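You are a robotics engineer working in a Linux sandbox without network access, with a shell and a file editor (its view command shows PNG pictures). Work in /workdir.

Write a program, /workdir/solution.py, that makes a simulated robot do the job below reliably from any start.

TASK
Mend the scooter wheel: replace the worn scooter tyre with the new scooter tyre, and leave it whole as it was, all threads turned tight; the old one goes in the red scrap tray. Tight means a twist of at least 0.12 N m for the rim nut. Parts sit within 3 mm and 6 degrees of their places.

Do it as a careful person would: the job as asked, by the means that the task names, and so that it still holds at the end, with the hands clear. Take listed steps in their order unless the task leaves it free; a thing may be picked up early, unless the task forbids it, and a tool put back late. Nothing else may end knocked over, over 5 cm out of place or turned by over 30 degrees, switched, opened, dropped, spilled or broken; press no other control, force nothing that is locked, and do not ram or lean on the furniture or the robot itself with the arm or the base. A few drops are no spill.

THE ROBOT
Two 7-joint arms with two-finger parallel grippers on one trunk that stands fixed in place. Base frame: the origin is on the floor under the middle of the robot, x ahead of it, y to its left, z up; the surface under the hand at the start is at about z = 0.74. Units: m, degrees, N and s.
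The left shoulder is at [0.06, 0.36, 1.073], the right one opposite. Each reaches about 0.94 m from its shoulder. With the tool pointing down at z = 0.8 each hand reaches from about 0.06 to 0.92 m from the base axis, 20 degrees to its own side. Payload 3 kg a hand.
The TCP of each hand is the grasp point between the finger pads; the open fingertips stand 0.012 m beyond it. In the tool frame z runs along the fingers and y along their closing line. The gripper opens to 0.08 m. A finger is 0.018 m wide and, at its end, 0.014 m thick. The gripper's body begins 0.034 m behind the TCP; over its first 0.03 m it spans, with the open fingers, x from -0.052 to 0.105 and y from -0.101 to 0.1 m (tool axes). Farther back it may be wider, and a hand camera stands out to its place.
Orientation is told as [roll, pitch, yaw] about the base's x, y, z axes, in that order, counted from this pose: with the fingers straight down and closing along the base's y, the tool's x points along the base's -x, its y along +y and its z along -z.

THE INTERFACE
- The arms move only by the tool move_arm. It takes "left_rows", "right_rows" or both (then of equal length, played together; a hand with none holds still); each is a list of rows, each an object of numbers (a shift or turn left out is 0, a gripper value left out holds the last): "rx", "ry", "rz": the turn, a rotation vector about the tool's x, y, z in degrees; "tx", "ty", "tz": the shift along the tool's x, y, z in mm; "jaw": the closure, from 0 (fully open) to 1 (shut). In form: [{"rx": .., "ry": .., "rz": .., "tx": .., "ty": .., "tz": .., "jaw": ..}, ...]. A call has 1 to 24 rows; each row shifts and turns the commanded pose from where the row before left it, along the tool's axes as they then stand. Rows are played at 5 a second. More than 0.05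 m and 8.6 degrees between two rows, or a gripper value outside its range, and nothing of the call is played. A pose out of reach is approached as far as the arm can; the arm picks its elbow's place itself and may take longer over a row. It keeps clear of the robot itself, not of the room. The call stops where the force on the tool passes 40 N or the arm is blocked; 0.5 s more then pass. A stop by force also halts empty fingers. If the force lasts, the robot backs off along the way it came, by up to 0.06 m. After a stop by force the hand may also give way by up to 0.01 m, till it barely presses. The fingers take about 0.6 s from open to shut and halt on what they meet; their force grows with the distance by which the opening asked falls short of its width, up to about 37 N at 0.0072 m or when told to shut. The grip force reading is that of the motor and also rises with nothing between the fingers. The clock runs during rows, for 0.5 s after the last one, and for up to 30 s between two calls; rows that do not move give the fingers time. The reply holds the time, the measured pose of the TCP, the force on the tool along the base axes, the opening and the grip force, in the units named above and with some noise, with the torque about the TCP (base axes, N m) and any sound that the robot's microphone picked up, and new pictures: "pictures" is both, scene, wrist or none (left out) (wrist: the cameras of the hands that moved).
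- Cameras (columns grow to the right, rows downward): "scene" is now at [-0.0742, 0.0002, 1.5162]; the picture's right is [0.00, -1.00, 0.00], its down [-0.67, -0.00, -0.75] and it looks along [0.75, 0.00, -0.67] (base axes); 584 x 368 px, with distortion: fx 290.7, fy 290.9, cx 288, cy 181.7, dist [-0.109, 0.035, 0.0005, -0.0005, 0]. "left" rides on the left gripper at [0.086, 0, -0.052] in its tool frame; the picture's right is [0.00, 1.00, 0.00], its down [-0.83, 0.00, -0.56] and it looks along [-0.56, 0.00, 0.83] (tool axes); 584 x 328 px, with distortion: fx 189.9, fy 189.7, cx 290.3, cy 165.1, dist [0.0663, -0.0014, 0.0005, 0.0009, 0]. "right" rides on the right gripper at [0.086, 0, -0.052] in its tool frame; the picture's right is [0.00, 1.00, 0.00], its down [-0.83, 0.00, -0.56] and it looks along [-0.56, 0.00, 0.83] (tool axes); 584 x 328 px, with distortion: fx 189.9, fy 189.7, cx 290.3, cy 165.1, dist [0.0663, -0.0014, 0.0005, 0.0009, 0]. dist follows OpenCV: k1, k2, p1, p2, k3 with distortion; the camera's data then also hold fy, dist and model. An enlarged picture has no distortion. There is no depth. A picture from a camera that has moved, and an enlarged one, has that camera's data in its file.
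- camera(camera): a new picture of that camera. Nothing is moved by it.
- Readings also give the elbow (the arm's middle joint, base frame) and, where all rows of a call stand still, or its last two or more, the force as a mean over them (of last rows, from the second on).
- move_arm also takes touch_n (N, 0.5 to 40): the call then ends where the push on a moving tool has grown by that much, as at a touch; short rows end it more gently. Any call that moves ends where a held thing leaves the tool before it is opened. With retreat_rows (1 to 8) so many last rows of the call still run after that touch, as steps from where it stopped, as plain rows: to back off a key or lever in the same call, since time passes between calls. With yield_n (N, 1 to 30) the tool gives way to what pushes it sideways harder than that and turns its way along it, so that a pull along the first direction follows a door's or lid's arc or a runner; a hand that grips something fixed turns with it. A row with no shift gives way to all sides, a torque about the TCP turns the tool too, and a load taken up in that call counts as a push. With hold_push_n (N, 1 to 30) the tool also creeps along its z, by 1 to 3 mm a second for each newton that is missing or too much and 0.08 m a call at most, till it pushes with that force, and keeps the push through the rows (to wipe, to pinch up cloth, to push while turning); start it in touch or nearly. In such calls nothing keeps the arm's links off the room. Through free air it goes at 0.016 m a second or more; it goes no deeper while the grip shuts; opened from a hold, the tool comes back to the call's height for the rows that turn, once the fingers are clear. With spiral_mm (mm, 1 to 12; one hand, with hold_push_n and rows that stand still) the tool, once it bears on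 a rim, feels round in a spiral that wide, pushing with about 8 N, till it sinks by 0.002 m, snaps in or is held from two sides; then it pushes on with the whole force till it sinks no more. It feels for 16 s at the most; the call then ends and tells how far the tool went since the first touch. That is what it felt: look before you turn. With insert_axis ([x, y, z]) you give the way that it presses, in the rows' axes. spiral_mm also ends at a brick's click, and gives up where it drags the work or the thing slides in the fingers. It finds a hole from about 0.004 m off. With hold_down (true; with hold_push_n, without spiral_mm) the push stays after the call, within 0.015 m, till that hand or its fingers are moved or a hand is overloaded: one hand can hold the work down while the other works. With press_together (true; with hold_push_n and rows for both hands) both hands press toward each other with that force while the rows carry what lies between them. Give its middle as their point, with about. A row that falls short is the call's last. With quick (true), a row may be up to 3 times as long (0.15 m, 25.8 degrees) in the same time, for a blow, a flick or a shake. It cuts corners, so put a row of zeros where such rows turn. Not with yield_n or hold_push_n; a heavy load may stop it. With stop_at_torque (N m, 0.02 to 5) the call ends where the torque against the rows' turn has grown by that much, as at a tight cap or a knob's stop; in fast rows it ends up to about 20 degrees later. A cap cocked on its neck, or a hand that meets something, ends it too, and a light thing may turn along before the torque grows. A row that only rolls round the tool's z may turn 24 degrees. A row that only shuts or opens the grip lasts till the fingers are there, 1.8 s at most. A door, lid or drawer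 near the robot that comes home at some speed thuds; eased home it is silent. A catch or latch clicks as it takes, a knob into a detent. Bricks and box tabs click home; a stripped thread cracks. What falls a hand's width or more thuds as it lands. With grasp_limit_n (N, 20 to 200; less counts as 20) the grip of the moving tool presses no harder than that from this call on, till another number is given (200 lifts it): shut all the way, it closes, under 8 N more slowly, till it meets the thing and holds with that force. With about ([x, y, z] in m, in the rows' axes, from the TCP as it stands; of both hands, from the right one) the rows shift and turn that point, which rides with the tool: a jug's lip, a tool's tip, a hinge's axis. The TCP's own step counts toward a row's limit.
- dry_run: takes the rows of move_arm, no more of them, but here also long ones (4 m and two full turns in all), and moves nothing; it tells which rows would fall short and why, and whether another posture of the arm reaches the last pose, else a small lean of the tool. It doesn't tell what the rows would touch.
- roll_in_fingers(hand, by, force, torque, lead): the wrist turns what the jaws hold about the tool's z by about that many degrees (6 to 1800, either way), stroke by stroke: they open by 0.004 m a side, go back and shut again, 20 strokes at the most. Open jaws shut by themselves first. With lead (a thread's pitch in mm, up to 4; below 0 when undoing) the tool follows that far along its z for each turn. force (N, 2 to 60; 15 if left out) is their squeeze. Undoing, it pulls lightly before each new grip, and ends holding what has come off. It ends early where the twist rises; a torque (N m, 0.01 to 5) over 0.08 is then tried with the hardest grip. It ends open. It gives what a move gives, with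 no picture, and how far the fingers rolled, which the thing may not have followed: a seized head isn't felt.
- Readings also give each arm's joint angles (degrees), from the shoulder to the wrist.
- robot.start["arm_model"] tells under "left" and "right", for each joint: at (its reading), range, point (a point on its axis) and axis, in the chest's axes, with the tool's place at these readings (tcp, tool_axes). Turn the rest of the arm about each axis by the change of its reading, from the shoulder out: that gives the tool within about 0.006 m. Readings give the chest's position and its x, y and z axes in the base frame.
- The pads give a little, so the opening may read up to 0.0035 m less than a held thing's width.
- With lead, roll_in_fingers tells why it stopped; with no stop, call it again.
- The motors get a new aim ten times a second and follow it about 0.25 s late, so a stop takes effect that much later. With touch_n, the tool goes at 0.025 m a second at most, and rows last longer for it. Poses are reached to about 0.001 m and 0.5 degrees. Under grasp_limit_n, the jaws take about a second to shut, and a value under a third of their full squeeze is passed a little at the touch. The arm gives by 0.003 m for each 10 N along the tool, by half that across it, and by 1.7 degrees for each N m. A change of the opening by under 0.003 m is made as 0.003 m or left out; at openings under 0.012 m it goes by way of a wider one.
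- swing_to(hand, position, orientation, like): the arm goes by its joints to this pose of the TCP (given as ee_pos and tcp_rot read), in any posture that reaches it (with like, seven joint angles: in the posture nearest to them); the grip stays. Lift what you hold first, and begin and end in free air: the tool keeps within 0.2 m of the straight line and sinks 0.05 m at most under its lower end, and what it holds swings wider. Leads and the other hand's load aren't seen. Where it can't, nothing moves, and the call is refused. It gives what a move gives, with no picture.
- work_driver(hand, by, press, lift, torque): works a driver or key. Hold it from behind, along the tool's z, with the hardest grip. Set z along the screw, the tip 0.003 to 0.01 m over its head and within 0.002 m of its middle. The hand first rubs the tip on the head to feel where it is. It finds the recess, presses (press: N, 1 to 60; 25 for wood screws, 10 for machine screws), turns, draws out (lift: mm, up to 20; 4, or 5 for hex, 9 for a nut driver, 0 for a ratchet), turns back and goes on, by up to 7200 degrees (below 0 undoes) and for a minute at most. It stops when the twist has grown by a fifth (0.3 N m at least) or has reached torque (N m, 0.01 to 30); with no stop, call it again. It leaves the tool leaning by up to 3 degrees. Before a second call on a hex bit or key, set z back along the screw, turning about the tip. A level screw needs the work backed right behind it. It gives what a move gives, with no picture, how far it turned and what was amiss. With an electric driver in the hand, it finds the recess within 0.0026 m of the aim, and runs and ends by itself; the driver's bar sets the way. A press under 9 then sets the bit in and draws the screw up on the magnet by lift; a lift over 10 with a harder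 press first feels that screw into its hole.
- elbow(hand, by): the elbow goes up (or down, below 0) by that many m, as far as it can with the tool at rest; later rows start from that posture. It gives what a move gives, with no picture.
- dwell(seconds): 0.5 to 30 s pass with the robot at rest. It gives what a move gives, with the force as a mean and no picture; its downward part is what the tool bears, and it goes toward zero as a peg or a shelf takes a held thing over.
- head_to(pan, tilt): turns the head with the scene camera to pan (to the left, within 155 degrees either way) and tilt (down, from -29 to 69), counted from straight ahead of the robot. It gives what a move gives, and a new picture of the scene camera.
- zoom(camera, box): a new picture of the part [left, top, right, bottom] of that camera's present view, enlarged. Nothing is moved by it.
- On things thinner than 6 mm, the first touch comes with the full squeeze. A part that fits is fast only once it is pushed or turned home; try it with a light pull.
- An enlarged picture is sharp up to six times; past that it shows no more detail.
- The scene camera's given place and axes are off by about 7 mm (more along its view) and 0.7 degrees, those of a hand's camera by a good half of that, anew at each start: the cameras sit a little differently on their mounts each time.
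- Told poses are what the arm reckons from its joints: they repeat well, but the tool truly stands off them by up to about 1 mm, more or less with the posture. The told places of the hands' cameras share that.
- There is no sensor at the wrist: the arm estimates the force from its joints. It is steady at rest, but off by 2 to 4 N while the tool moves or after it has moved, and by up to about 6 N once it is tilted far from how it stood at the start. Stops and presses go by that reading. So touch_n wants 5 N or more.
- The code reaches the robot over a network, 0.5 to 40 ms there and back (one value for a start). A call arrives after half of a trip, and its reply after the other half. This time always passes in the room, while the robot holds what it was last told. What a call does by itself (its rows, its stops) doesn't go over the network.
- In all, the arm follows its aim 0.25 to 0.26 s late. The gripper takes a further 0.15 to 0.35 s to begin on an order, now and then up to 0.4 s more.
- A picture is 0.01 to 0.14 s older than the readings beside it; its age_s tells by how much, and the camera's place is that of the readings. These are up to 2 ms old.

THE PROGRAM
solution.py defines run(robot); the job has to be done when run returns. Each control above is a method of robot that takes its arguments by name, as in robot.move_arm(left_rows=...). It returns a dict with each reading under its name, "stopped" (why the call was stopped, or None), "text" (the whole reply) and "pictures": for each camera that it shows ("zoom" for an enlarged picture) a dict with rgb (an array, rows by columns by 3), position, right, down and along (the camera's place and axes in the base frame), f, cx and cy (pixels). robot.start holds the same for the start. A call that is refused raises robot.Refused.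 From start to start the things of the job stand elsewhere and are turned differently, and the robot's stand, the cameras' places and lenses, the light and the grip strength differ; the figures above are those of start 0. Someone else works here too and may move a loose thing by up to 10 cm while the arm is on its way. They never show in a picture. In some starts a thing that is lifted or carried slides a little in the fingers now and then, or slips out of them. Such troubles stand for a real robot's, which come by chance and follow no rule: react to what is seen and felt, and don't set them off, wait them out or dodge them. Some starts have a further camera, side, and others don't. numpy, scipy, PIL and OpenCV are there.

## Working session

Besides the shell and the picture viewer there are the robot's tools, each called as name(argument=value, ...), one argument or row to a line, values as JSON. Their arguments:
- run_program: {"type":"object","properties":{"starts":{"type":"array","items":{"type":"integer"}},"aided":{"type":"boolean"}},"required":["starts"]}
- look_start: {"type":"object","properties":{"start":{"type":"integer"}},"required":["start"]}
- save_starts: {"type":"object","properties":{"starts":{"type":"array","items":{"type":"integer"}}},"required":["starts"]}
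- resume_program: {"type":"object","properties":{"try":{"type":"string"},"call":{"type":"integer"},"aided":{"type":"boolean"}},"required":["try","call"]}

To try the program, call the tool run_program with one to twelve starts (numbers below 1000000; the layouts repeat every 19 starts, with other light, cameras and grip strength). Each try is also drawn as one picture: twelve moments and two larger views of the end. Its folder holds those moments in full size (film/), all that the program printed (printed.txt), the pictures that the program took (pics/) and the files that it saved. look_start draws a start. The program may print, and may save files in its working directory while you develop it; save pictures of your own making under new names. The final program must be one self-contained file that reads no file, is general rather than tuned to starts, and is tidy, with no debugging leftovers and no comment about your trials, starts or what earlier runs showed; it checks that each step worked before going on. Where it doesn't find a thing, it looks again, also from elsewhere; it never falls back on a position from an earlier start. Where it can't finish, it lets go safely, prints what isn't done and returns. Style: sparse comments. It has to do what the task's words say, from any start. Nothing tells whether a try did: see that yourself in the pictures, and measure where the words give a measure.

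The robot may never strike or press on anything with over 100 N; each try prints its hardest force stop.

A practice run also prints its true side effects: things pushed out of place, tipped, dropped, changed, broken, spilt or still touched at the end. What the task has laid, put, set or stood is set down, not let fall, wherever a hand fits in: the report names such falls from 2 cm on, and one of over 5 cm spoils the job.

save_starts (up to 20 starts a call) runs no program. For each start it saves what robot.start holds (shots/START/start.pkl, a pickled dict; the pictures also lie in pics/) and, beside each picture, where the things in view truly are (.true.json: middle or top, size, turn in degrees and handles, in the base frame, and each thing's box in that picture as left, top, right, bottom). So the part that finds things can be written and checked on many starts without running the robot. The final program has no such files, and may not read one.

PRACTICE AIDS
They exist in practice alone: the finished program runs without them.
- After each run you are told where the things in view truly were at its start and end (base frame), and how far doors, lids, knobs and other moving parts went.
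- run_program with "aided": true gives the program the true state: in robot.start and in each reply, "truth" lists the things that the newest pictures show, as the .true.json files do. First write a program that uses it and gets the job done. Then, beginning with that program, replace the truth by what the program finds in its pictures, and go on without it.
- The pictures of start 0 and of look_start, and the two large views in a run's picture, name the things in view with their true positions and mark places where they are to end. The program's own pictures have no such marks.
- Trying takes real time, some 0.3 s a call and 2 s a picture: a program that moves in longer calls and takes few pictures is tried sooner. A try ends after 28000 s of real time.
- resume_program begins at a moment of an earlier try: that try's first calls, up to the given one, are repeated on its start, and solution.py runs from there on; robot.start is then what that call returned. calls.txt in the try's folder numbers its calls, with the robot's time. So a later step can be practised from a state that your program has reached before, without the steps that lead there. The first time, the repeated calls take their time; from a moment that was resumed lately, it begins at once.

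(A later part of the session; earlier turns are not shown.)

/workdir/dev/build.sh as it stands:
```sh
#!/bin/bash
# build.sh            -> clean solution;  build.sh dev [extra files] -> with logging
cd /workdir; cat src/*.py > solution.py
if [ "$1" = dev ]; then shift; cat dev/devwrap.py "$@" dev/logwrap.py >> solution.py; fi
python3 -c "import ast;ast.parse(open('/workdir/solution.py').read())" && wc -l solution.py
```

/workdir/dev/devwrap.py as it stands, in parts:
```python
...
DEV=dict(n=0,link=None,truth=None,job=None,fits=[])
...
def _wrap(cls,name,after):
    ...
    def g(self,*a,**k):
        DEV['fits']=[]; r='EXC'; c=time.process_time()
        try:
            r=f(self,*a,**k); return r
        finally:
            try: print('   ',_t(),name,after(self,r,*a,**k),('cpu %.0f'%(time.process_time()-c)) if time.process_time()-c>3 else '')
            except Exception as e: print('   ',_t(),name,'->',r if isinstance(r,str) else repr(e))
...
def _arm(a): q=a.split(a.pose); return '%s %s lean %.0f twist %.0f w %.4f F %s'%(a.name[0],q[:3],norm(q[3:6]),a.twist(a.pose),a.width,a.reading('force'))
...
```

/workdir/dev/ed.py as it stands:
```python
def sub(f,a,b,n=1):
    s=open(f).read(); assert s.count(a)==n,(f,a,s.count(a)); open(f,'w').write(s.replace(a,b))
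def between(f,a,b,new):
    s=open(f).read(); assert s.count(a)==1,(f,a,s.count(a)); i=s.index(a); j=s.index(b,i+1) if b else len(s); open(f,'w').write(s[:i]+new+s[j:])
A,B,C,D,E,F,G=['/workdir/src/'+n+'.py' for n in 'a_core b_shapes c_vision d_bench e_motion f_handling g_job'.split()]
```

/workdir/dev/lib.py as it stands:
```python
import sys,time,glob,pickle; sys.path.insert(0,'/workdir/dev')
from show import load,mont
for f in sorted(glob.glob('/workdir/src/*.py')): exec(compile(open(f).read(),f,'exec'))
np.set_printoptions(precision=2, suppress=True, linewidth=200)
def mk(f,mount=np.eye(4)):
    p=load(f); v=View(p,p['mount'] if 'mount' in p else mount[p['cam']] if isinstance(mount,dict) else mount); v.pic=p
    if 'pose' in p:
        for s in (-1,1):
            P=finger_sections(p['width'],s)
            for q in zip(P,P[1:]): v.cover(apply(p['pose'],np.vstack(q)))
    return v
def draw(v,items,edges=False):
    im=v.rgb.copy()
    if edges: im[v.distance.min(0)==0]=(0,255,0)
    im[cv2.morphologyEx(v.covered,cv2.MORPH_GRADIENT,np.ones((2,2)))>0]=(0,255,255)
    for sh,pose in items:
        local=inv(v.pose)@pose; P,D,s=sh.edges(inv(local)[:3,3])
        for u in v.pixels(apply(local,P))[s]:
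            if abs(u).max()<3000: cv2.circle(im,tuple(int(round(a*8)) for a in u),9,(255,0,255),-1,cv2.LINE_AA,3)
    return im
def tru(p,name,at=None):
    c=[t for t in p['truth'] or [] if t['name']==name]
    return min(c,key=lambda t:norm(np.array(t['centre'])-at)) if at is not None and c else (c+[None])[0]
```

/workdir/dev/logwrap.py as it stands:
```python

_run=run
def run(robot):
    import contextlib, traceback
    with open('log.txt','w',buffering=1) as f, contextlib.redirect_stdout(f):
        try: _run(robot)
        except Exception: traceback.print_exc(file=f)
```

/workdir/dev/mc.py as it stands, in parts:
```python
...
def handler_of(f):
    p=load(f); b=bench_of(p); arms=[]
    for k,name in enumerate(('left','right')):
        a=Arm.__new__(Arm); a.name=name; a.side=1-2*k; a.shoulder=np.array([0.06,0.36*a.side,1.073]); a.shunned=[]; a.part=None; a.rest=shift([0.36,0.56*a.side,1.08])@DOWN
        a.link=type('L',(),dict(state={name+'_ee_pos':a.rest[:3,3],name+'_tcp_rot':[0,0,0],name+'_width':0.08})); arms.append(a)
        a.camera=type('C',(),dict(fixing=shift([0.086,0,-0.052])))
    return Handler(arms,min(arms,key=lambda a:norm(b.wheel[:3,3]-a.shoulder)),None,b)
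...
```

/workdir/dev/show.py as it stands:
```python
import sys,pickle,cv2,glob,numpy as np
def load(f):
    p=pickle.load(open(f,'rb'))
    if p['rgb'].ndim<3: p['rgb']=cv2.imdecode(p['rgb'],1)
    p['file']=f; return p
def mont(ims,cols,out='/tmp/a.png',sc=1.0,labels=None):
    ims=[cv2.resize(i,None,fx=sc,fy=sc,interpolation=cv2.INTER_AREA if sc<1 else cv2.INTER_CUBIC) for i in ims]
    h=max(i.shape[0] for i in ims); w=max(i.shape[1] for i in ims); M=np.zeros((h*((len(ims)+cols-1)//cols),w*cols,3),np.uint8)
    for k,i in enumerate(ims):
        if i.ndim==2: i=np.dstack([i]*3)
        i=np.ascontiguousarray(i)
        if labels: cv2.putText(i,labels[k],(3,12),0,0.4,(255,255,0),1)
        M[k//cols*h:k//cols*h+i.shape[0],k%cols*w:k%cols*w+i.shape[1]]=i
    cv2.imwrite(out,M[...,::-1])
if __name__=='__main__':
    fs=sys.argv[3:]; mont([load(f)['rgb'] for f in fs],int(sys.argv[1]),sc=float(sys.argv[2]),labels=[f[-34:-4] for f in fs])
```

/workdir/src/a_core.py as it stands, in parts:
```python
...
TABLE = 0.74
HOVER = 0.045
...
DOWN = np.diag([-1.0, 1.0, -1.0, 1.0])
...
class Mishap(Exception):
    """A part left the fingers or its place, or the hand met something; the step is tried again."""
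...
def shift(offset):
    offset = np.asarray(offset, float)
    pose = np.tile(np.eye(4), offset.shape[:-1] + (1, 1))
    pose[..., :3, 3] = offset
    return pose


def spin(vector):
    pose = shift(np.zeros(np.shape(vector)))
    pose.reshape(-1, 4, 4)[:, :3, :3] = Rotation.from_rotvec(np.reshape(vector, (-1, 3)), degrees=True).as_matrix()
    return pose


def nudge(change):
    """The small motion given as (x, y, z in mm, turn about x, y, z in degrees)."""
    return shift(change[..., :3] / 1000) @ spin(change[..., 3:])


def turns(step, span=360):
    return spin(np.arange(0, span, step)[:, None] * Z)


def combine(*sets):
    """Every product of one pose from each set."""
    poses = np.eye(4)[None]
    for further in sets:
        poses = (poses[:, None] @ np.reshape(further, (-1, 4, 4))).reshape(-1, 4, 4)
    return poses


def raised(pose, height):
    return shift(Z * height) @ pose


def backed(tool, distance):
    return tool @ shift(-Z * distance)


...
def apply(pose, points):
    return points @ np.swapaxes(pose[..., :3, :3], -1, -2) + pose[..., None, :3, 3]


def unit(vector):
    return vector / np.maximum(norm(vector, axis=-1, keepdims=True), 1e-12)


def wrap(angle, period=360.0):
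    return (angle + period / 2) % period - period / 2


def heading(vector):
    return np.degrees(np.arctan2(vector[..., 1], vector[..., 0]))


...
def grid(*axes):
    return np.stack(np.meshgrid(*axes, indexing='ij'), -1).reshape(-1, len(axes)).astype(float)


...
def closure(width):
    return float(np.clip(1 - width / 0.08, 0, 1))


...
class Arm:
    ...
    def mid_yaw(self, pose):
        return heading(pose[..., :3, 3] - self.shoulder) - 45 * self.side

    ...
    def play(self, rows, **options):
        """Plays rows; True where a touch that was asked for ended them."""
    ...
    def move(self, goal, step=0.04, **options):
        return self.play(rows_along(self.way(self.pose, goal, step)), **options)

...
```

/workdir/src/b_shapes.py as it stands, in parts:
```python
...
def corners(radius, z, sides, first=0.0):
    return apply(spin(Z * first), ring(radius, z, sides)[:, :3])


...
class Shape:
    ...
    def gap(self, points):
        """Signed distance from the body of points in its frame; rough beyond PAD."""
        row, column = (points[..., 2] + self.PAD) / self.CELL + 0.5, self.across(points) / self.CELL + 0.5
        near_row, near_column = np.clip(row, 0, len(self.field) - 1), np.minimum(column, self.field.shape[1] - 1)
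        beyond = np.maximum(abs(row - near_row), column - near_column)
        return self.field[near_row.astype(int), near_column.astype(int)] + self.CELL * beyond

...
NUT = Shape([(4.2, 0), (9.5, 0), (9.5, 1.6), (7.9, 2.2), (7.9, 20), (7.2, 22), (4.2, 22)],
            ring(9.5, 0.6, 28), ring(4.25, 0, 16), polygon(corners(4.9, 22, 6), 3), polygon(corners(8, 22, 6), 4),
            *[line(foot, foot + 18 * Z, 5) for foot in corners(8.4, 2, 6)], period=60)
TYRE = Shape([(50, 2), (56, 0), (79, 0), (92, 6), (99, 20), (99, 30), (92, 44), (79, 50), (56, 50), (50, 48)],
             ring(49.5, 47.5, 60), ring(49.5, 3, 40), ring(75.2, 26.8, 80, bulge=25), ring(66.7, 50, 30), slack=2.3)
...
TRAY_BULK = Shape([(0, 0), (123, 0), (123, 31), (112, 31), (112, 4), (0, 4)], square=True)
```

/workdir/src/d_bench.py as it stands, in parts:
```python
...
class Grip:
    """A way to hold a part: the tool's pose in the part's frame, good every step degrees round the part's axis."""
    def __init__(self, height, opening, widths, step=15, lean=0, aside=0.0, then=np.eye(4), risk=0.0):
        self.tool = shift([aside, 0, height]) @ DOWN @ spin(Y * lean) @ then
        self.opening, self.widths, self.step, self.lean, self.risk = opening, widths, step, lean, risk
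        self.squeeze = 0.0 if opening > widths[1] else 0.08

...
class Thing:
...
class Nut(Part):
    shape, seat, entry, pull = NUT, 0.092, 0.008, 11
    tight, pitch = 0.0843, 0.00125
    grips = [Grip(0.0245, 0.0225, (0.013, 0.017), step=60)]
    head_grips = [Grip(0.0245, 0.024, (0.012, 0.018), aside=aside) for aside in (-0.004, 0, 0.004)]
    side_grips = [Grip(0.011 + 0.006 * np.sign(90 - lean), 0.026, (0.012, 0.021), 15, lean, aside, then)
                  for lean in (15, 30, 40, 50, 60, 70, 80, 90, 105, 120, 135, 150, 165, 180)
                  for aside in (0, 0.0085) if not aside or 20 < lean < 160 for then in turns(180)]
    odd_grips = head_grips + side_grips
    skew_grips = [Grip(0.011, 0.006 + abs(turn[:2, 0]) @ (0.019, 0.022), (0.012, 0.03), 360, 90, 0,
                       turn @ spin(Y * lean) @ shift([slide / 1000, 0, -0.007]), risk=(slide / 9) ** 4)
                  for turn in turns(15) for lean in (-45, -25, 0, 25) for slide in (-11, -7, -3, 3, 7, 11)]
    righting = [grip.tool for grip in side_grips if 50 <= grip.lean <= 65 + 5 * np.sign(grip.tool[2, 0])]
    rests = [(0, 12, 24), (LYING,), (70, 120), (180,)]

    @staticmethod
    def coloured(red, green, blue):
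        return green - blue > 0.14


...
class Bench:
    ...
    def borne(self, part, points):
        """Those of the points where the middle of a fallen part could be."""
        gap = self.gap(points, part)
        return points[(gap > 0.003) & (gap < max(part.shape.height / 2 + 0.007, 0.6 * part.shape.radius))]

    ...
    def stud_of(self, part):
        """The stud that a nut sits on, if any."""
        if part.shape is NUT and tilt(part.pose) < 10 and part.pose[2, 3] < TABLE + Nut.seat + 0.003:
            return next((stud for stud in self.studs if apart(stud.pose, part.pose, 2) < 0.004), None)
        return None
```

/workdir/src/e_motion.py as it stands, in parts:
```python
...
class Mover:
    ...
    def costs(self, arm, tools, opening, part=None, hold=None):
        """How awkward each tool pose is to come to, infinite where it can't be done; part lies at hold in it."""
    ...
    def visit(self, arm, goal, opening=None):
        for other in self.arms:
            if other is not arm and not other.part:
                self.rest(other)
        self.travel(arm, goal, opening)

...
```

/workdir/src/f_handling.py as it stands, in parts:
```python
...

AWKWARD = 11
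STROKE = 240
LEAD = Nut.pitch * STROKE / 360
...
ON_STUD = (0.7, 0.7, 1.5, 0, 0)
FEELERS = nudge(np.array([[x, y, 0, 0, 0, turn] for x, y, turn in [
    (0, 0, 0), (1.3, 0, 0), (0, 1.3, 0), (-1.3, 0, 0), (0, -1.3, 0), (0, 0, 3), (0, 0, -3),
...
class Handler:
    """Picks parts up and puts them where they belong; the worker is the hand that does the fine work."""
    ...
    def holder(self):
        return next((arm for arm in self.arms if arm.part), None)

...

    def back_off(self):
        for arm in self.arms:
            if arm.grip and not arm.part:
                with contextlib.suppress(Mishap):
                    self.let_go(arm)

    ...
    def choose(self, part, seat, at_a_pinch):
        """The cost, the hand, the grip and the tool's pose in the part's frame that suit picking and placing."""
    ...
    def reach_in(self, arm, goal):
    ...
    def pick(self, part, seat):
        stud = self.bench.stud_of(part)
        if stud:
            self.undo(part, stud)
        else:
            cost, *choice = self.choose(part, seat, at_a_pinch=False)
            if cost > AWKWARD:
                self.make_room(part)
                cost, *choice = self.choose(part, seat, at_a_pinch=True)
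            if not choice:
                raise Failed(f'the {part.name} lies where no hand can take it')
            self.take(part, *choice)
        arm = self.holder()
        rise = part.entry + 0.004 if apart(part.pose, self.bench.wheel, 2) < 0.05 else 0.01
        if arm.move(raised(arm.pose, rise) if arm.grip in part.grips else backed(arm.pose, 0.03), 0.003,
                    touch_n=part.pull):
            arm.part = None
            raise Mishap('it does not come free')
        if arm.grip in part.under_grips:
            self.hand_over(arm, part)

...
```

```bash
cd /workdir && rm -rf dev/src_v2 && cp -r src dev/src_v2 && python3 - <<'E'
exec(open('/workdir/dev/ed.py').read())
sub(D,"""    head_grips = [Grip(0.0245, 0.024, (0.012, 0.018), aside=aside) for aside in (-0.004, 0, 0.004)]
""","""    end_grips = [Grip(height, 0.025, (0.012, 0.021), 15, lean, aside)
                 for height, lean in ((0.0255, 0), (-0.0035, 180)) for aside in (-0.005, 0, 0.005)]
""")
sub(D,"odd_grips = head_grips + side_grips","odd_grips = end_grips + side_grips")
sub(F,"""FEELERS = nudge(""","""ATTITUDES = np.concatenate([turns(15), combine(turns(30), spin(np.outer([20, 35, 50], Y)), turns(45))]) @ DOWN
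FINGERTIP = Grip(0, 0.08, (0, 0), then=shift([0, 0.0465, -0.012]))
FEELERS = nudge(""")
sub(F,'''    def back_off(self):''','''    def push_out(self, nut):
        """Pushes a nut toward the open with one fingertip; False where there is no room for that."""
        def cramped(push):
            tools = shift(nut.centre + push + 0.006 * Z) @ ATTITUDES
            return np.isinf(self.mover.costs(self.worker, tools, 0.026, nut)).sum()

        skin = apply(raised(nut.pose, 0.003), NUT.skin)
        ends = self.bench.borne(nut, nut.centre + np.vstack([corners(length, 0, 16) for length in (0.016, 0.04)]))
        pushes = [push for push in ends - nut.centre
                  if self.bench.gap(skin + np.linspace(push / 4, push, 4)[:, None], nut).min() > -0.002]
        for push, arm in itertools.product(sorted(pushes, key=cramped), self.arms):
            behind = shift(grid([-0.02, -0.025], [-0.005, 0, 0.005], [-0.002, 0.004]))
            tools = combine(shift(nut.centre), spin(Z * heading(push)), behind, ATTITUDES @ DOWN, FINGERTIP.tool)
            stroke = shift(np.linspace(0, push + 0.005 * unit(push), 5))
            tools = tools[np.isfinite(self.mover.costs(arm, tools, 0.08))]
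            cost = sum(self.mover.costs(arm, along @ tools, 0.08, nut) for along in stroke) if len(tools) else []
            if np.isfinite(cost).any():
                start = tools[cost.argmin()]
                self.mover.visit(arm, backed(start, HOVER), 0.08)
                arm.grip = FINGERTIP
                self.reach_in(arm, start)
                arm.move(stroke[-1] @ start, 0.003, touch_n=8)
                return True
        return False

    def back_off(self):''')
sub(F,"""            if not choice:
""","""            if not choice and part.shape is NUT and self.push_out(part):
                raise Mishap('the jaws could not get round it, so it was pushed aside')
            if not choice:
""")
E
cat > dev/mc2.py <<'E'
"""mc2.py where attitude count : rescue planner with pushes"""
import sys; a=sys.argv; __name__='x'; exec(open('/workdir/dev/mc.py').read())
where,att,N=a[1],a[2],int(a[3]); rng=np.random.default_rng(2); out=collections.Counter(); t=time.time(); tp=[]
def sample(h,nut):
    b=h.bench
    while True:
        r,z=(0.045*rng.random()**.5,0.824) if where=='plate' else (rng.uniform(0.09,0.26),TABLE)
        at=b.wheel[:3,3]+r*spin(Z*rng.uniform(0,360))[:3,0]
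        if abs(at[0]-b.wheel[0,3])>0.17: continue
        R=spin(Z*rng.uniform(0,360))@spin(Y*int(att)); pose=shift([*at[:2],z-apply(R,NUT.skin)[:,2].min()])@R@spin(Z*rng.uniform(0,60))
        dense=np.vstack([NUT.skin,*[corners(0.0075,zz,12) for zz in (0.006,0.011,0.016)]])
        if b.gap(apply(pose,dense),nut).min()>-0.0004 and not b.stud_of(Thing(NUT,pose)): return pose
fs=sorted(glob.glob('runs/028_start*/0'+('1[7-9]' if where=='plate' else '4[3-8]')+'_confirm.pkl')); fs=[f for f in fs if '213' not in f and '235' not in f]
for i in range(N):
    h=handler_of(rng.choice(fs)); h.bench.tray.shape=TRAY_BULK; nut=[p for p in h.bench.parts if p.shape is NUT][0]; nut.pose=first=sample(h,nut); story=[]
    rec={}
    h.mover.visit=lambda *a:None; h.reach_in=lambda arm,g:rec.update(a=g)
    for arm in h.arms: arm.move=lambda g,*a,**k:rec.update(b=g)
    for step in range(5):
        r=h.choose(nut,None,False)
        if r[0]<=AWKWARD: story.append('pick'); break
        h.bench.parts=[o for o in h.bench.parts if not(o is not nut and o.shape is not TYRE and o.stands and norm((o.centre-nut.centre)[:2])<0.063+o.shape.radius)]
        r=h.choose(nut,None,False)
        if r[0]<=AWKWARD: story.append('room pick'); break
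        if step==0: story.append('(%s,%s)'%('awk' if len(r)>1 else 'none','pinch' if len(h.choose(nut,None,True))>1 else 'none'))
        if len(r)>1: story.append('awk'); break
        c=time.time(); ok=h.push_out(nut); tp.append(time.time()-c)
        if not ok: story.append('STUCK'); break
        d=(rec['b']-rec['a'])[:3,3]; nut.pose=shift(d-0.005*unit(d))@nut.pose; story.append('push')
    out[' '.join(story)]+=1
    if story[-1] in('STUCK','push'):
        d=(first@NUT.middle)[:3,3]-h.bench.wheel[:3,3]; print(story,h.bench.wheel[:2,3],'r %.0f az %.0f axis-radial %.0f'%(1000*norm(d[:2]),heading(d),wrap(heading(first[:3,2])-heading(d))),(nut.centre-h.bench.wheel[:3,3]))
print(where,att,dict(out),'%.0fs'%(time.time()-t),'push cpu',np.round(tp,0))
E
export OMP_NUM_THREADS=1; (timeout 560 python3 dev/mc2.py plate 180 40 &  timeout 560 python3 dev/mc2.py plate 95 40; wait)
```

```text
plate 180 {'pick': 40} 80s push cpu []
plate 95 {'(none,pinch) push pick': 23, 'pick': 14, '(none,none) push pick': 3} 239s push cpu [2. 4. 1. 1. 2. 2. 2. 4. 4. 3. 2. 3. 1. 1. 2. 1. 3. 2. 1. 1. 2. 3. 1. 1. 1. 1.]
```

```bash
cd /workdir && export OMP_NUM_THREADS=1; (timeout 570 python3 dev/mc2.py table 95 90 &  timeout 570 python3 dev/mc2.py table 180 60; wait)
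```

```text
['(none,none)', 'STUCK'] [0.79 0.13] r 108 az 38 axis-radial 35 [0.09 0.07 0.01]
['(none,none)', 'STUCK'] [0.79 0.13] r 206 az -54 axis-radial -74 [ 0.12 -0.17  0.01]
['(none,none)', 'STUCK'] [0.79 0.13] r 191 az -50 axis-radial -153 [ 0.12 -0.15  0.01]
['(none,none)', 'STUCK'] [0.79 0.13] r 144 az 18 axis-radial 123 [0.14 0.04 0.01]
['(none,none)', 'STUCK'] [0.74 0.08] r 139 az -33 axis-radial 19 [ 0.12 -0.07  0.01]
['(none,none)', 'STUCK'] [0.79 0.13] r 159 az -9 axis-radial -133 [ 0.16 -0.03  0.01]
['(none,none)', 'push', 'STUCK'] [0.79 0.13] r 169 az -65 axis-radial 108 [ 0.09 -0.15  0.01]
['(none,none)', 'STUCK'] [0.74 0.03] r 123 az 24 axis-radial -85 [0.11 0.05 0.01]
['(none,none)', 'STUCK'] [0.74 0.08] r 135 az 4 axis-radial -43 [0.13 0.01 0.01]
['(none,none)', 'push', 'push', 'push', 'push', 'STUCK'] [0.74 0.03] r 222 az -59 axis-radial -176 [ 0.18 -0.19  0.01]
['(none,none)', 'STUCK'] [ 0.74 -0.07] r 193 az -30 axis-radial 1 [ 0.17 -0.1   0.01]
table 180 {'pick': 46, '(none,none) STUCK': 9, 'room pick': 3, '(none,none) push STUCK': 1, '(none,none) push push push push STUCK': 1} 147s push cpu [4. 1. 0. 1. 4. 0. 0. 2. 4. 3. 0. 0. 0. 0. 0. 2.]
['(none,pinch)', 'push', 'push', 'push', 'push', 'push'] [ 0.74 -0.07] r 139 az -62 axis-radial 96 [ 0.09 -0.18  0.01]
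['(none,pinch)', 'push', 'push', 'push', 'push', 'push'] [ 0.74 -0.07] r 184 az 57 axis-radial 98 [0.18 0.16 0.01]
['(none,none)', 'push', 'STUCK'] [0.79 0.13] r 117 az 41 axis-radial 32 [0.1  0.08 0.01]
['(none,none)', 'STUCK'] [0.79 0.13] r 209 az -57 axis-radial -71 [ 0.11 -0.18  0.01]
['(none,none)', 'STUCK'] [0.79 0.13] r 181 az -51 axis-radial -151 [ 0.11 -0.14  0.01]
['(none,pinch)', 'push', 'push', 'push', 'push', 'STUCK'] [0.74 0.03] r 189 az -64 axis-radial -116 [ 0.15 -0.17  0.01]
['(none,pinch)', 'push', 'push', 'push', 'push', 'push'] [ 0.74 -0.02] r 184 az -87 axis-radial -126 [ 0.02 -0.18  0.01]
['(none,none)', 'STUCK'] [0.79 0.13] r 145 az -0 axis-radial -62 [ 0.15 -0.    0.01]
['(none,none)', 'STUCK'] [0.79 0.13] r 89 az -5 axis-radial 165 [ 0.09 -0.01  0.01]
['(none,none)', 'STUCK'] [0.74 0.08] r 149 az -31 axis-radial 17 [ 0.13 -0.08  0.01]
['(none,none)', 'STUCK'] [0.79 0.13] r 152 az -12 axis-radial -130 [ 0.15 -0.03  0.01]
['(none,none)', 'STUCK'] [0.79 0.13] r 166 az -62 axis-radial 104 [ 0.08 -0.15  0.01]
['(none,none)', 'STUCK'] [0.79 0.13] r 202 az -37 axis-radial 123 [ 0.16 -0.12  0.01]
['(none,none)', 'STUCK'] [0.79 0.13] r 125 az 19 axis-radial -80 [0.12 0.04 0.01]
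['(none,pinch)', 'push', 'push', 'push', 'push', 'push'] [0.74 0.03] r 103 az -78 axis-radial -20 [ 0.1  -0.1   0.01]
['(none,none)', 'STUCK'] [ 0.74 -0.07] r 131 az -6 axis-radial 131 [ 0.13 -0.01  0.01]
['(none,none)', 'STUCK'] [0.74 0.03] r 143 az 1 axis-radial -40 [0.14 0.   0.01]
['(none,pinch)', 'push', 'push', 'push', 'push', 'STUCK'] [0.74 0.08] r 135 az -67 axis-radial -128 [ 0.12 -0.12  0.01]
['(none,none)', 'push', 'push', 'push', 'push', 'push'] [0.74 0.08] r 91 az -92 axis-radial -137 [-0.08 -0.14  0.01]
['(none,none)', 'STUCK'] [0.74 0.08] r 124 az 13 axis-radial 103 [0.12 0.03 0.01]
['(none,none)', 'push', 'STUCK'] [0.74 0.08] r 153 az -51 axis-radial 69 [ 0.11 -0.12  0.01]
['(none,none)', 'push', 'push', 'STUCK'] [0.74 0.08] r 175 az 29 axis-radial 83 [0.15 0.05 0.01]
['(none,none)', 'STUCK'] [0.79 0.13] r 204 az -30 axis-radial 1 [ 0.18 -0.1   0.01]
['(none,none)', 'STUCK'] [0.74 0.08] r 178 az -20 axis-radial -60 [ 0.17 -0.06  0.01]
['(none,none)', 'STUCK'] [0.79 0.13] r 180 az -56 axis-radial -28 [ 0.1  -0.15  0.01]
['(none,none)', 'STUCK'] [0.79 0.13] r 142 az -38 axis-radial 155 [ 0.11 -0.09  0.01]
['(none,pinch)', 'push', 'push', 'push', 'push', 'push'] [0.74 0.03] r 134 az -66 axis-radial 54 [ 0.13 -0.12  0.01]
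['(none,none)', 'STUCK'] [0.74 0.08] r 154 az -8 axis-radial -87 [ 0.15 -0.02  0.01]
['(none,none)', 'STUCK'] [0.74 0.08] r 244 az -47 axis-radial 135 [ 0.17 -0.18  0.01]
['(none,pinch)', 'push', 'push', 'push', 'push', 'STUCK'] [0.74 0.08] r 199 az -61 axis-radial -60 [ 0.15 -0.16  0.01]
['(none,none)', 'STUCK'] [0.79 0.13] r 146 az -46 axis-radial -94 [ 0.1  -0.1   0.01]
['(none,none)', 'STUCK'] [0.74 0.08] r 123 az -17 axis-radial 33 [ 0.12 -0.04  0.01]
['(none,none)', 'push', 'push', 'STUCK'] [0.74 0.03] r 180 az 31 axis-radial -99 [0.15 0.06 0.01]
table 95 {'(none,pinch) push push push push push': 5, 'pick': 28, '(none,pinch) push pick': 8, '(none,none) push STUCK': 2, '(none,none) STUCK': 20, '(none,pinch) push push push push STUCK': 3, 'room pick': 3, '(none,none) push push push pick': 4, '(none,pinch) push push pick': 9, '(none,pinch) push room pick': 1, '(none,none) push push push push push': 1, '(none,none) push push STUCK': 2, '(none,none) push pick': 1, '(none,none) push push push push pick': 1, '(none,none) push push pick': 1, '(none,pinch) push push push pick': 1} 369s push cpu [1. 1. 1. 1. 1. 0. 0. 0. 0. 0. 1. 0. 3. 1. 1. 0. 0. 0. 0. 2. 1. 1. 1. 1. 1. 3. 1. 1. 1. 3. 1. 1. 3. 1. 1. 1. 1. 1. 0. 1. 1. 3. 0. 2. 1. 1. 1. 1. 0. 4. 1. 1. 1. 1. 1. 1. 1. 1. 1. 0. 0. 4. 1. 3. 1. 1.
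 1. 1. 4. 0. 4. 1. 1. 1. 1. 1. 0. 1. 1. 0. 1. 1. 1. 0. 0. 1. 1. 1. 1. 0. 0. 0. 0. 1. 2. 1. 1. 1. 1. 1. 1. 1. 1. 2. 1. 1. 1. 0. 2. 1. 1. 0. 0. 1. 0. 2. 1. 1. 4. 1. 1. 2. 1. 1.]
```

```bash
cd /workdir && python3 - <<'E'
exec(open('/workdir/dev/ed.py').read())
sub(D,"0.0 if opening > widths[1] else 0.08","0.0 if opening > widths[0] else 0.08")
between(F,"    def push_out(self, nut):","    def back_off(self):",'''    def pushes(self, nut):
        """Clear shifts that would bring a nut more into the open, best first."""
        def cramped(place):
            tools = shift(place + 0.006 * Z) @ ATTITUDES
            return sum(np.isinf(self.mover.costs(arm, tools, 0.026, nut)).sum() + 100 * norm(place - arm.shoulder)
                       for arm in self.arms)

        skin, now = apply(raised(nut.pose, 0.003), NUT.skin) - nut.centre, cramped(nut.centre)
        ends = self.bench.borne(nut, nut.centre + np.vstack([corners(length, 0, 16) for length in (0.016, 0.04)]))
        ends = [(cramped(end), end) for end in ends
                if self.bench.gap(skin + np.linspace(nut.centre, end, 5)[1:, None], nut).min() > -0.002]
        return [end - nut.centre for value, end in sorted(ends, key=itemgetter(0)) if value < now]

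    def push_out(self, nut):
        """Pushes a nut with one fingertip; False where there is no room for that."""
        behind = shift(grid([-0.02, -0.025], [-0.005, 0, 0.005], [-0.002, 0.004]))
        for push, arm in itertools.product(self.pushes(nut), self.arms):
            stroke = shift(np.linspace(0, push + 0.005 * unit(push), 5))
            tools = combine(shift(nut.centre), spin(Z * heading(push)), behind, ATTITUDES @ DOWN, FINGERTIP.tool)
            tools = tools[np.isfinite(self.mover.costs(arm, tools, 0.08))]
            cost = sum(self.mover.costs(arm, along @ tools, 0.08, nut) for along in stroke) if len(tools) else []
            if np.isfinite(cost).any():
                start = tools[cost.argmin()]
                self.mover.visit(arm, backed(start, HOVER), 0.08)
                arm.grip = FINGERTIP
                self.reach_in(arm, start)
                arm.move(stroke[-1] @ start, 0.003, touch_n=8)
                return True
        return False

''')
sub(F,"            if not choice and part.shape is NUT and self.push_out(part):","            if cost > HOPELESS and part.shape is NUT and self.push_out(part):")
sub(F,"AWKWARD = 11\n","AWKWARD, HOPELESS = 11, 14\n")
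E
cat dev/stress.py; grep -h "choose rim nut" runs/022_*/log.txt | grep "usual False" | awk '{for(i=1;i<=NF;i++) if($i=="cost") print int($(i+1))}' | sort -n | uniq -c | tr '\n' ';'
```

```text
# ================= STRESS: let parts go on purpose
STRESS=dict(rng=None,count={},armed=False,limit=1,odds={TRIM:0.3,NUT:1.0,RIM:0.3,TYRE:0})
_pick=Handler.pick
def pick(self,part,seat):
    _pick(self,part,seat); arm=self.holder()
    if STRESS['rng'] is None: STRESS['rng']=np.random.default_rng(int(abs(DEV['job'].head.mount[:3,3]).sum()*1e9)%100000)
    key=(part.name,bool(seat)); n=STRESS['count'].get(key,0); STRESS['count'][key]=n+1
    if arm.grip in part.grips and n<STRESS['limit'] and STRESS['rng'].random()<STRESS['odds'][part.shape]: STRESS['armed']=(5,12) if seat else (2,9)
Handler.pick=pick
_play=Arm.play
def play(self,rows,**k):
    if STRESS['armed'] and self.part and sys._getframe(1).f_code.co_name=='travel':
        n=min(int(STRESS['rng'].integers(*STRESS['armed'])),max(len(rows)-5,0)); STRESS['armed']=False
        rows=[dict(r) for r in rows[:n+4]]; rows[n]['jaw']=closure(self.grip.opening); print('DROP',self.part.name,'row',n)
    return _play(self,rows,**k)
Arm.play=play
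      7 3;     20 4;     36 5;      8 6;      2 7;     29 8;      9 9;      3 10;      1 11;      2 12;      4 14;      1 18;
```

```bash
cd /workdir && cat > dev/stress2.py <<'E'

# ================= STRESS 2: let nuts go low over the rim
STRESS=dict(rng=None,count={})
_pick=Handler.pick
def pick(self,part,seat):
    global HOPELESS
    _pick(self,part,seat); arm=self.holder()
    if STRESS['rng'] is None: STRESS['rng']=np.random.default_rng(int(abs(DEV['job'].head.mount[:3,3]).sum()*1e9)%100000)
    rng=STRESS['rng']; key=(part.name,bool(seat)); n=STRESS['count'].get(key,0); STRESS['count'][key]=n+1
    if arm.grip in part.grips and n<1 and part.shape is NUT:
        HOPELESS=rng.choice([0,14])
        at=shift(self.bench.wheel[:3,3]+rng.uniform(0.02,0.04)*spin(Z*rng.uniform(0,360))[:3,0]+Z*0.142)
        self.mover.visit(arm,at@spin(Z*(arm.mid_yaw(at)+45*arm.side))@spin(-Y*rng.uniform(0,35))@spin(Z*rng.uniform(-60,20)*arm.side)@DOWN)
        print('DROP',part.name,'row',HOPELESS)
        arm.play([{},{'jaw':closure(0.03)},{},{}])
Handler.pick=pick
_wrap(Handler,'push_out',lambda s,r,nut:'%s %s'%(r,[_arm(a) for a in s.arms if a.grip]))
E
dev/build.sh dev dev/stress2.py; OMP_NUM_THREADS=1 timeout 300 python3 dev/mc2.py plate 95 8; python3 - <<'E'
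exec(open('/workdir/dev/lib.py').read())
print([ (c.__name__, sorted({g.squeeze for g in c.grips+c.odd_grips+c.skew_grips}), [g.squeeze for g in c.under_grips]) for c in (Trim,Rim,Nut,Tyre)])
E
```

```text
1596 solution.py
plate 95 {'(none,pinch) push pick': 7, 'pick': 1} 72s push cpu [2. 3. 2. 2. 3. 3. 2.]
[('Trim', [0.0], [0.0]), ('Rim', [0.0], [0.08]), ('Nut', [0.0], []), ('Tyre', [0.08], [])]
```

run_program(
  starts=[300,301,302,303,304,305,306,307,308,309,310,311],
  aided=true,
)

```text
start 300: the program ran to its end; ended at 3215 s after 1705 calls; force stops 0; side effects: sw nut0 on the floor; sw nut1 on the floor; sw nut2 on the floor; sw nut3 on the floor; picture: runs/029_start300/film.png
truly, at the start (base frame, m): new scooter tyre middle [0.746, 0.341, 0.765], turned 147.0 degrees; outer rim half middle [0.74, 0.03, 0.822], turned -90.0 degrees; wheel trim middle [0.74, 0.03, 0.852], turned -90.0 degrees; worn scooter tyre middle [0.74, 0.03, 0.795], turned -90.0 degrees; red scrap tray top [0.8, -0.3, 0.744], turned -90.0 degrees; scrap tray middle [0.8, -0.3, 0.754], turned -90.0 degrees
truly, at the end (base frame, m): new scooter tyre middle [0.741, 0.03, 0.795], turned -6.0 degrees; outer rim half middle [0.74, 0.03, 0.822], turned -90.0 degrees; rim nut middle [0.228, -0.163, 0.009], turned -128.0 degrees; rim nut middle [0.48, 0.523, 0.009], turned 126.0 degrees; wheel trim middle [0.83, 0.5, 0.762], turned -75.0 degrees; worn scooter tyre middle [0.801, -0.299, 0.769], turned -150.0 degrees; red scrap tray top [0.8, -0.3, 0.744], turned -90.0 degrees

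start 301: the program ran to its end; ended at 2252 s after 1042 calls; force stops 0; side effects: sw nut1 on the floor; sw nut3 on the floor; picture: runs/029_start301/film.png
truly, at the start (base frame, m): new scooter tyre middle [0.728, 0.315, 0.765], turned 53.0 degrees; outer rim half middle [0.74, -0.07, 0.822], turned -90.0 degrees; wheel trim middle [0.74, -0.07, 0.852], turned -90.0 degrees; worn scooter tyre middle [0.74, -0.07, 0.795], turned -90.0 degrees; red scrap tray top [0.8, -0.4, 0.744], turned -90.0 degrees
truly, at the end (base frame, m): new scooter tyre middle [0.741, -0.069, 0.795], turned -82.0 degrees; outer rim half middle [0.74, -0.07, 0.822], turned -90.0 degrees; rim nut middle [0.907, 0.021, 0.749], turned -52.0 degrees; wheel trim middle [0.62, -0.219, 0.762], turned -95.0 degrees; worn scooter tyre middle [0.802, -0.401, 0.769], turned -90.0 degrees; red scrap tray top [0.8, -0.4, 0.744], turned -90.0 degrees

start 302: the program ran to its end; ended at 5388 s after 2484 calls; force stops 1, the hardest at 40 N; side effects: sw nut0 on the floor; sw nut3 on the floor; picture: runs/029_start302/film.png
truly, at the start (base frame, m): new scooter tyre middle [0.752, 0.293, 0.765], turned 20.0 degrees; outer rim half middle [0.74, -0.02, 0.822], turned -90.0 degrees; wheel trim middle [0.74, -0.02, 0.852], turned -90.0 degrees; worn scooter tyre middle [0.74, -0.02, 0.795], turned -90.0 degrees; red scrap tray top [0.8, -0.35, 0.744], turned -90.0 degrees
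truly, at the end (base frame, m): new scooter tyre middle [0.74, -0.02, 0.795], turned -118.0 degrees; outer rim half middle [0.739, -0.02, 0.822], turned 0.0 degrees; rim nut middle [0.908, -0.044, 0.749], turned -66.0 degrees; wheel trim middle [0.61, -0.17, 0.762], turned -90.0 degrees; worn scooter tyre middle [0.8, -0.35, 0.769], turned -152.0 degrees; red scrap tray top [0.8, -0.35, 0.744], turned -90.0 degrees

start 303: the program ran to its end; ended at 3109 s after 1718 calls; force stops 0; side effects: sw nut0 on the floor; sw nut1 on the floor; sw nut2 on the floor; picture: runs/029_start303/film.png
truly, at the start (base frame, m): new scooter tyre middle [0.748, 0.33, 0.765], turned -121.0 degrees; outer rim half middle [0.74, 0.03, 0.822], turned -90.0 degrees; wheel trim middle [0.74, 0.03, 0.852], turned -90.0 degrees; worn scooter tyre middle [0.74, 0.03, 0.795], turned -90.0 degrees; red scrap tray top [0.8, -0.3, 0.744], turned -90.0 degrees; scrap tray middle [0.8, -0.3, 0.754], turned -90.0 degrees
truly, at the end (base frame, m): new scooter tyre middle [0.74, 0.03, 0.795], turned 93.0 degrees; outer rim half middle [0.74, 0.031, 0.822], turned -90.0 degrees; rim nut middle [0.716, 0.006, 0.835], turned -175.0 degrees; wheel trim middle [0.62, 0.189, 0.762], turned -90.0 degrees; worn scooter tyre middle [0.799, -0.298, 0.769], turned -147.0 degrees; red scrap tray top [0.8, -0.3, 0.744], turned -90.0 degrees

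start 304: the program ran to its end; ended at 4470 s after 2184 calls; force stops 0; side effects: sw nut0 on the floor; sw nut1 on the floor; sw nut2 on the floor; sw nut3 on the floor; picture: runs/029_start304/film.png
truly, at the start (base frame, m): new scooter tyre middle [0.746, 0.354, 0.765], turned 102.0 degrees; outer rim half middle [0.74, 0.03, 0.822], turned -90.0 degrees; wheel trim middle [0.74, 0.03, 0.852], turned -90.0 degrees; worn scooter tyre middle [0.74, 0.03, 0.795], turned -90.0 degrees; red scrap tray top [0.8, -0.3, 0.744], turned -90.0 degrees; scrap tray middle [0.8, -0.3, 0.754], turned -90.0 degrees
truly, at the end (base frame, m): new scooter tyre middle [0.74, 0.03, 0.795], turned -33.0 degrees; outer rim half middle [0.741, 0.03, 0.822], turned -90.0 degrees; rim nut middle [0.268, 0.794, 0.009], turned -92.0 degrees; wheel trim middle [0.7, 0.54, 0.762], turned -90.0 degrees; worn scooter tyre middle [0.799, -0.3, 0.769], turned -150.0 degrees; red scrap tray top [0.801, -0.301, 0.744], turned -90.0 degrees

start 305: the program ran to its end; ended at 6147 s after 3338 calls; force stops 0; side effects: sw nut3 on the floor; picture: runs/029_start305/film.png
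truly, at the start (base frame, m): new scooter tyre middle [0.82, 0.436, 0.765], turned -175.0 degrees; outer rim half middle [0.74, 0.08, 0.822], turned -90.0 degrees; wheel trim middle [0.74, 0.08, 0.852], turned -90.0 degrees; worn scooter tyre middle [0.74, 0.08, 0.795], turned -90.0 degrees; red scrap tray top [0.8, -0.25, 0.744], turned -90.0 degrees; scrap tray middle [0.8, -0.25, 0.754], turned -90.0 degrees
truly, at the end (base frame, m): new scooter tyre middle [0.74, 0.08, 0.795], turned 179.0 degrees; outer rim half middle [0.74, 0.08, 0.822], turned -90.0 degrees; rim nut middle [0.947, 0.226, 0.749], turned 95.0 degrees; rim nut middle [0.948, 0.149, 0.749], turned -41.0 degrees; rim nut middle [0.912, -0.06, 0.749], turned 37.0 degrees; wheel trim middle [0.74, 0.3, 0.762], turned -90.0 degrees; worn scooter tyre middle [0.802, -0.25, 0.769], turned -147.0 degrees; red scrap tray top [0.8, -0.25, 0.744], turned -90.0 degrees

start 306: the program ran to its end; ended at 1181 s after 535 calls; force stops 14, the hardest at 163 N; side effects: none; picture: runs/029_start306/film.png
truly, at the start (base frame, m): new scooter tyre middle [0.751, 0.294, 0.765], turned -179.0 degrees; outer rim half middle [0.74, 0.03, 0.822], turned -90.0 degrees; wheel trim middle [0.74, 0.03, 0.852], turned -90.0 degrees; worn scooter tyre middle [0.74, 0.03, 0.795], turned -90.0 degrees; red scrap tray top [0.8, -0.3, 0.744], turned -90.0 degrees; scrap tray middle [0.8, -0.3, 0.754], turned -90.0 degrees
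truly, at the end (base frame, m): new scooter tyre middle [0.751, 0.293, 0.765], turned -179.0 degrees; outer rim half middle [0.69, 0.48, 0.754], turned -90.0 degrees; rim nut middle [0.659, 0.166, 0.749], turned 23.0 degrees; rim nut middle [0.789, 0.429, 0.751], turned -135.0 degrees; rim nut middle [0.63, 0.22, 0.751], turned 90.0 degrees; rim nut middle [0.618, 0.11, 0.751], turned 76.0 degrees; wheel trim middle [0.61, -0.12, 0.762], turned -105.0 degrees; worn scooter tyre middle [0.802, -0.302, 0.769], turned -150.0 degrees; red scrap tray top [0.8, -0.3, 0.744], turned -90.0 degrees

start 307: the program ran to its end; ended at 2761 s after 1464 calls; force stops 0; side effects: sw nut0 on the floor; sw nut1 on the floor; sw nut2 on the floor; picture: runs/029_start307/film.png
truly, at the start (base frame, m): new scooter tyre middle [0.805, 0.585, 0.765], turned 64.0 degrees; outer rim half middle [0.79, 0.13, 0.822], turned -90.0 degrees; wheel trim middle [0.79, 0.13, 0.852], turned -90.0 degrees; worn scooter tyre middle [0.79, 0.13, 0.795], turned -90.0 degrees; red scrap tray top [0.85, -0.2, 0.744], turned -90.0 degrees
truly, at the end (base frame, m): new scooter tyre middle [0.79, 0.13, 0.795], turned 54.0 degrees; outer rim half middle [0.79, 0.13, 0.822], turned -89.0 degrees; rim nut middle [0.33, 0.103, 0.009], turned 50.0 degrees; wheel trim middle [0.7, 0.451, 0.762], turned -90.0 degrees; worn scooter tyre middle [0.847, -0.202, 0.769], turned -150.0 degrees; red scrap tray top [0.85, -0.201, 0.744], turned -90.0 degrees

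start 308: the program ran to its end; ended at 2550 s after 1235 calls; force stops 0; side effects: sw nut0 on the floor; sw nut1 on the floor; picture: runs/029_start308/film.png
truly, at the start (base frame, m): new scooter tyre middle [0.788, 0.395, 0.765], turned 51.0 degrees; outer rim half middle [0.74, 0.03, 0.822], turned -90.0 degrees; wheel trim middle [0.74, 0.03, 0.852], turned -90.0 degrees; worn scooter tyre middle [0.74, 0.03, 0.795], turned -90.0 degrees; red scrap tray top [0.8, -0.3, 0.744], turned -90.0 degrees; scrap tray middle [0.8, -0.3, 0.754], turned -90.0 degrees
truly, at the end (base frame, m): new scooter tyre middle [0.739, 0.03, 0.795], turned -64.0 degrees; outer rim half middle [0.74, 0.03, 0.822], turned -90.0 degrees; rim nut middle [0.882, 0.076, 0.751], turned 158.0 degrees; wheel trim middle [0.812, 0.212, 0.762], turned -90.0 degrees; worn scooter tyre middle [0.807, -0.297, 0.769], turned -149.0 degrees; red scrap tray top [0.8, -0.3, 0.744], turned -90.0 degrees

start 309: the program ran to its end; ended at 3103 s after 1646 calls; force stops 0; side effects: sw nut0 on the floor; sw nut1 on the floor; sw nut2 on the floor; sw nut3 on the floor; picture: runs/029_start309/film.png
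truly, at the start (base frame, m): new scooter tyre middle [0.779, 0.171, 0.765], turned -19.0 degrees; outer rim half middle [0.74, -0.07, 0.822], turned -90.0 degrees; wheel trim middle [0.74, -0.07, 0.852], turned -90.0 degrees; worn scooter tyre middle [0.74, -0.07, 0.795], turned -90.0 degrees; red scrap tray top [0.8, -0.4, 0.744], turned -90.0 degrees
truly, at the end (base frame, m): new scooter tyre middle [0.739, -0.07, 0.795], turned -106.0 degrees; outer rim half middle [0.74, -0.071, 0.822], turned -90.0 degrees; wheel trim middle [0.631, -0.6, 0.762], turned -120.0 degrees; worn scooter tyre middle [0.802, -0.4, 0.769], turned -90.0 degrees; red scrap tray top [0.8, -0.4, 0.744], turned -90.0 degrees

start 310: the program ran to its end; ended at 2474 s after 1167 calls; force stops 1, the hardest at 40 N; side effects: none; picture: runs/029_start310/film.png
truly, at the start (base frame, m): new scooter tyre middle [0.802, 0.398, 0.765], turned 157.0 degrees; outer rim half middle [0.74, 0.08, 0.822], turned -90.0 degrees; wheel trim middle [0.74, 0.08, 0.852], turned -90.0 degrees; worn scooter tyre middle [0.74, 0.08, 0.795], turned -90.0 degrees; red scrap tray top [0.8, -0.25, 0.744], turned -90.0 degrees; scrap tray middle [0.8, -0.25, 0.754], turned -90.0 degrees
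truly, at the end (base frame, m): new scooter tyre middle [0.74, 0.081, 0.795], turned 139.0 degrees; outer rim half middle [0.741, 0.081, 0.822], turned -90.0 degrees; rim nut middle [0.716, 0.056, 0.835], turned 76.0 degrees; rim nut middle [0.95, 0.03, 0.749], turned -168.0 degrees; rim nut middle [0.922, 0.128, 0.749], turned -147.0 degrees; wheel trim middle [0.67, 0.54, 0.762], turned -90.0 degrees; worn scooter tyre middle [0.801, -0.249, 0.769], turned -145.0 degrees; red scrap tray top [0.8, -0.25, 0.744], turned -90.0 degrees

start 311: the program ran to its end; ended at 4612 s after 2301 calls; force stops 0; side effects: sw nut0 on the floor; sw nut1 on the floor; sw nut2 on the floor; sw nut3 on the floor; picture: runs/029_start311/film.png
truly, at the start (base frame, m): new scooter tyre middle [0.819, 0.401, 0.765], turned -59.0 degrees; outer rim half middle [0.74, -0.02, 0.822], turned -90.0 degrees; wheel trim middle [0.74, -0.02, 0.852], turned -90.0 degrees; worn scooter tyre middle [0.74, -0.02, 0.795], turned -90.0 degrees; red scrap tray top [0.8, -0.35, 0.744], turned -90.0 degrees; scrap tray middle [0.8, -0.35, 0.754], turned -90.0 degrees
truly, at the end (base frame, m): new scooter tyre middle [0.74, -0.019, 0.795], turned -152.0 degrees; outer rim half middle [0.74, -0.021, 0.822], turned 0.0 degrees; rim nut middle [0.518, -0.154, 0.009], turned 150.0 degrees; rim nut middle [0.271, -1.266, 0.009], turned -80.0 degrees; wheel trim middle [0.761, -0.56, 0.762], turned -135.0 degrees; worn scooter tyre middle [0.801, -0.349, 0.769], turned -152.0 degrees; red scrap tray top [0.8, -0.35, 0.744], turned -90.0 degrees
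```

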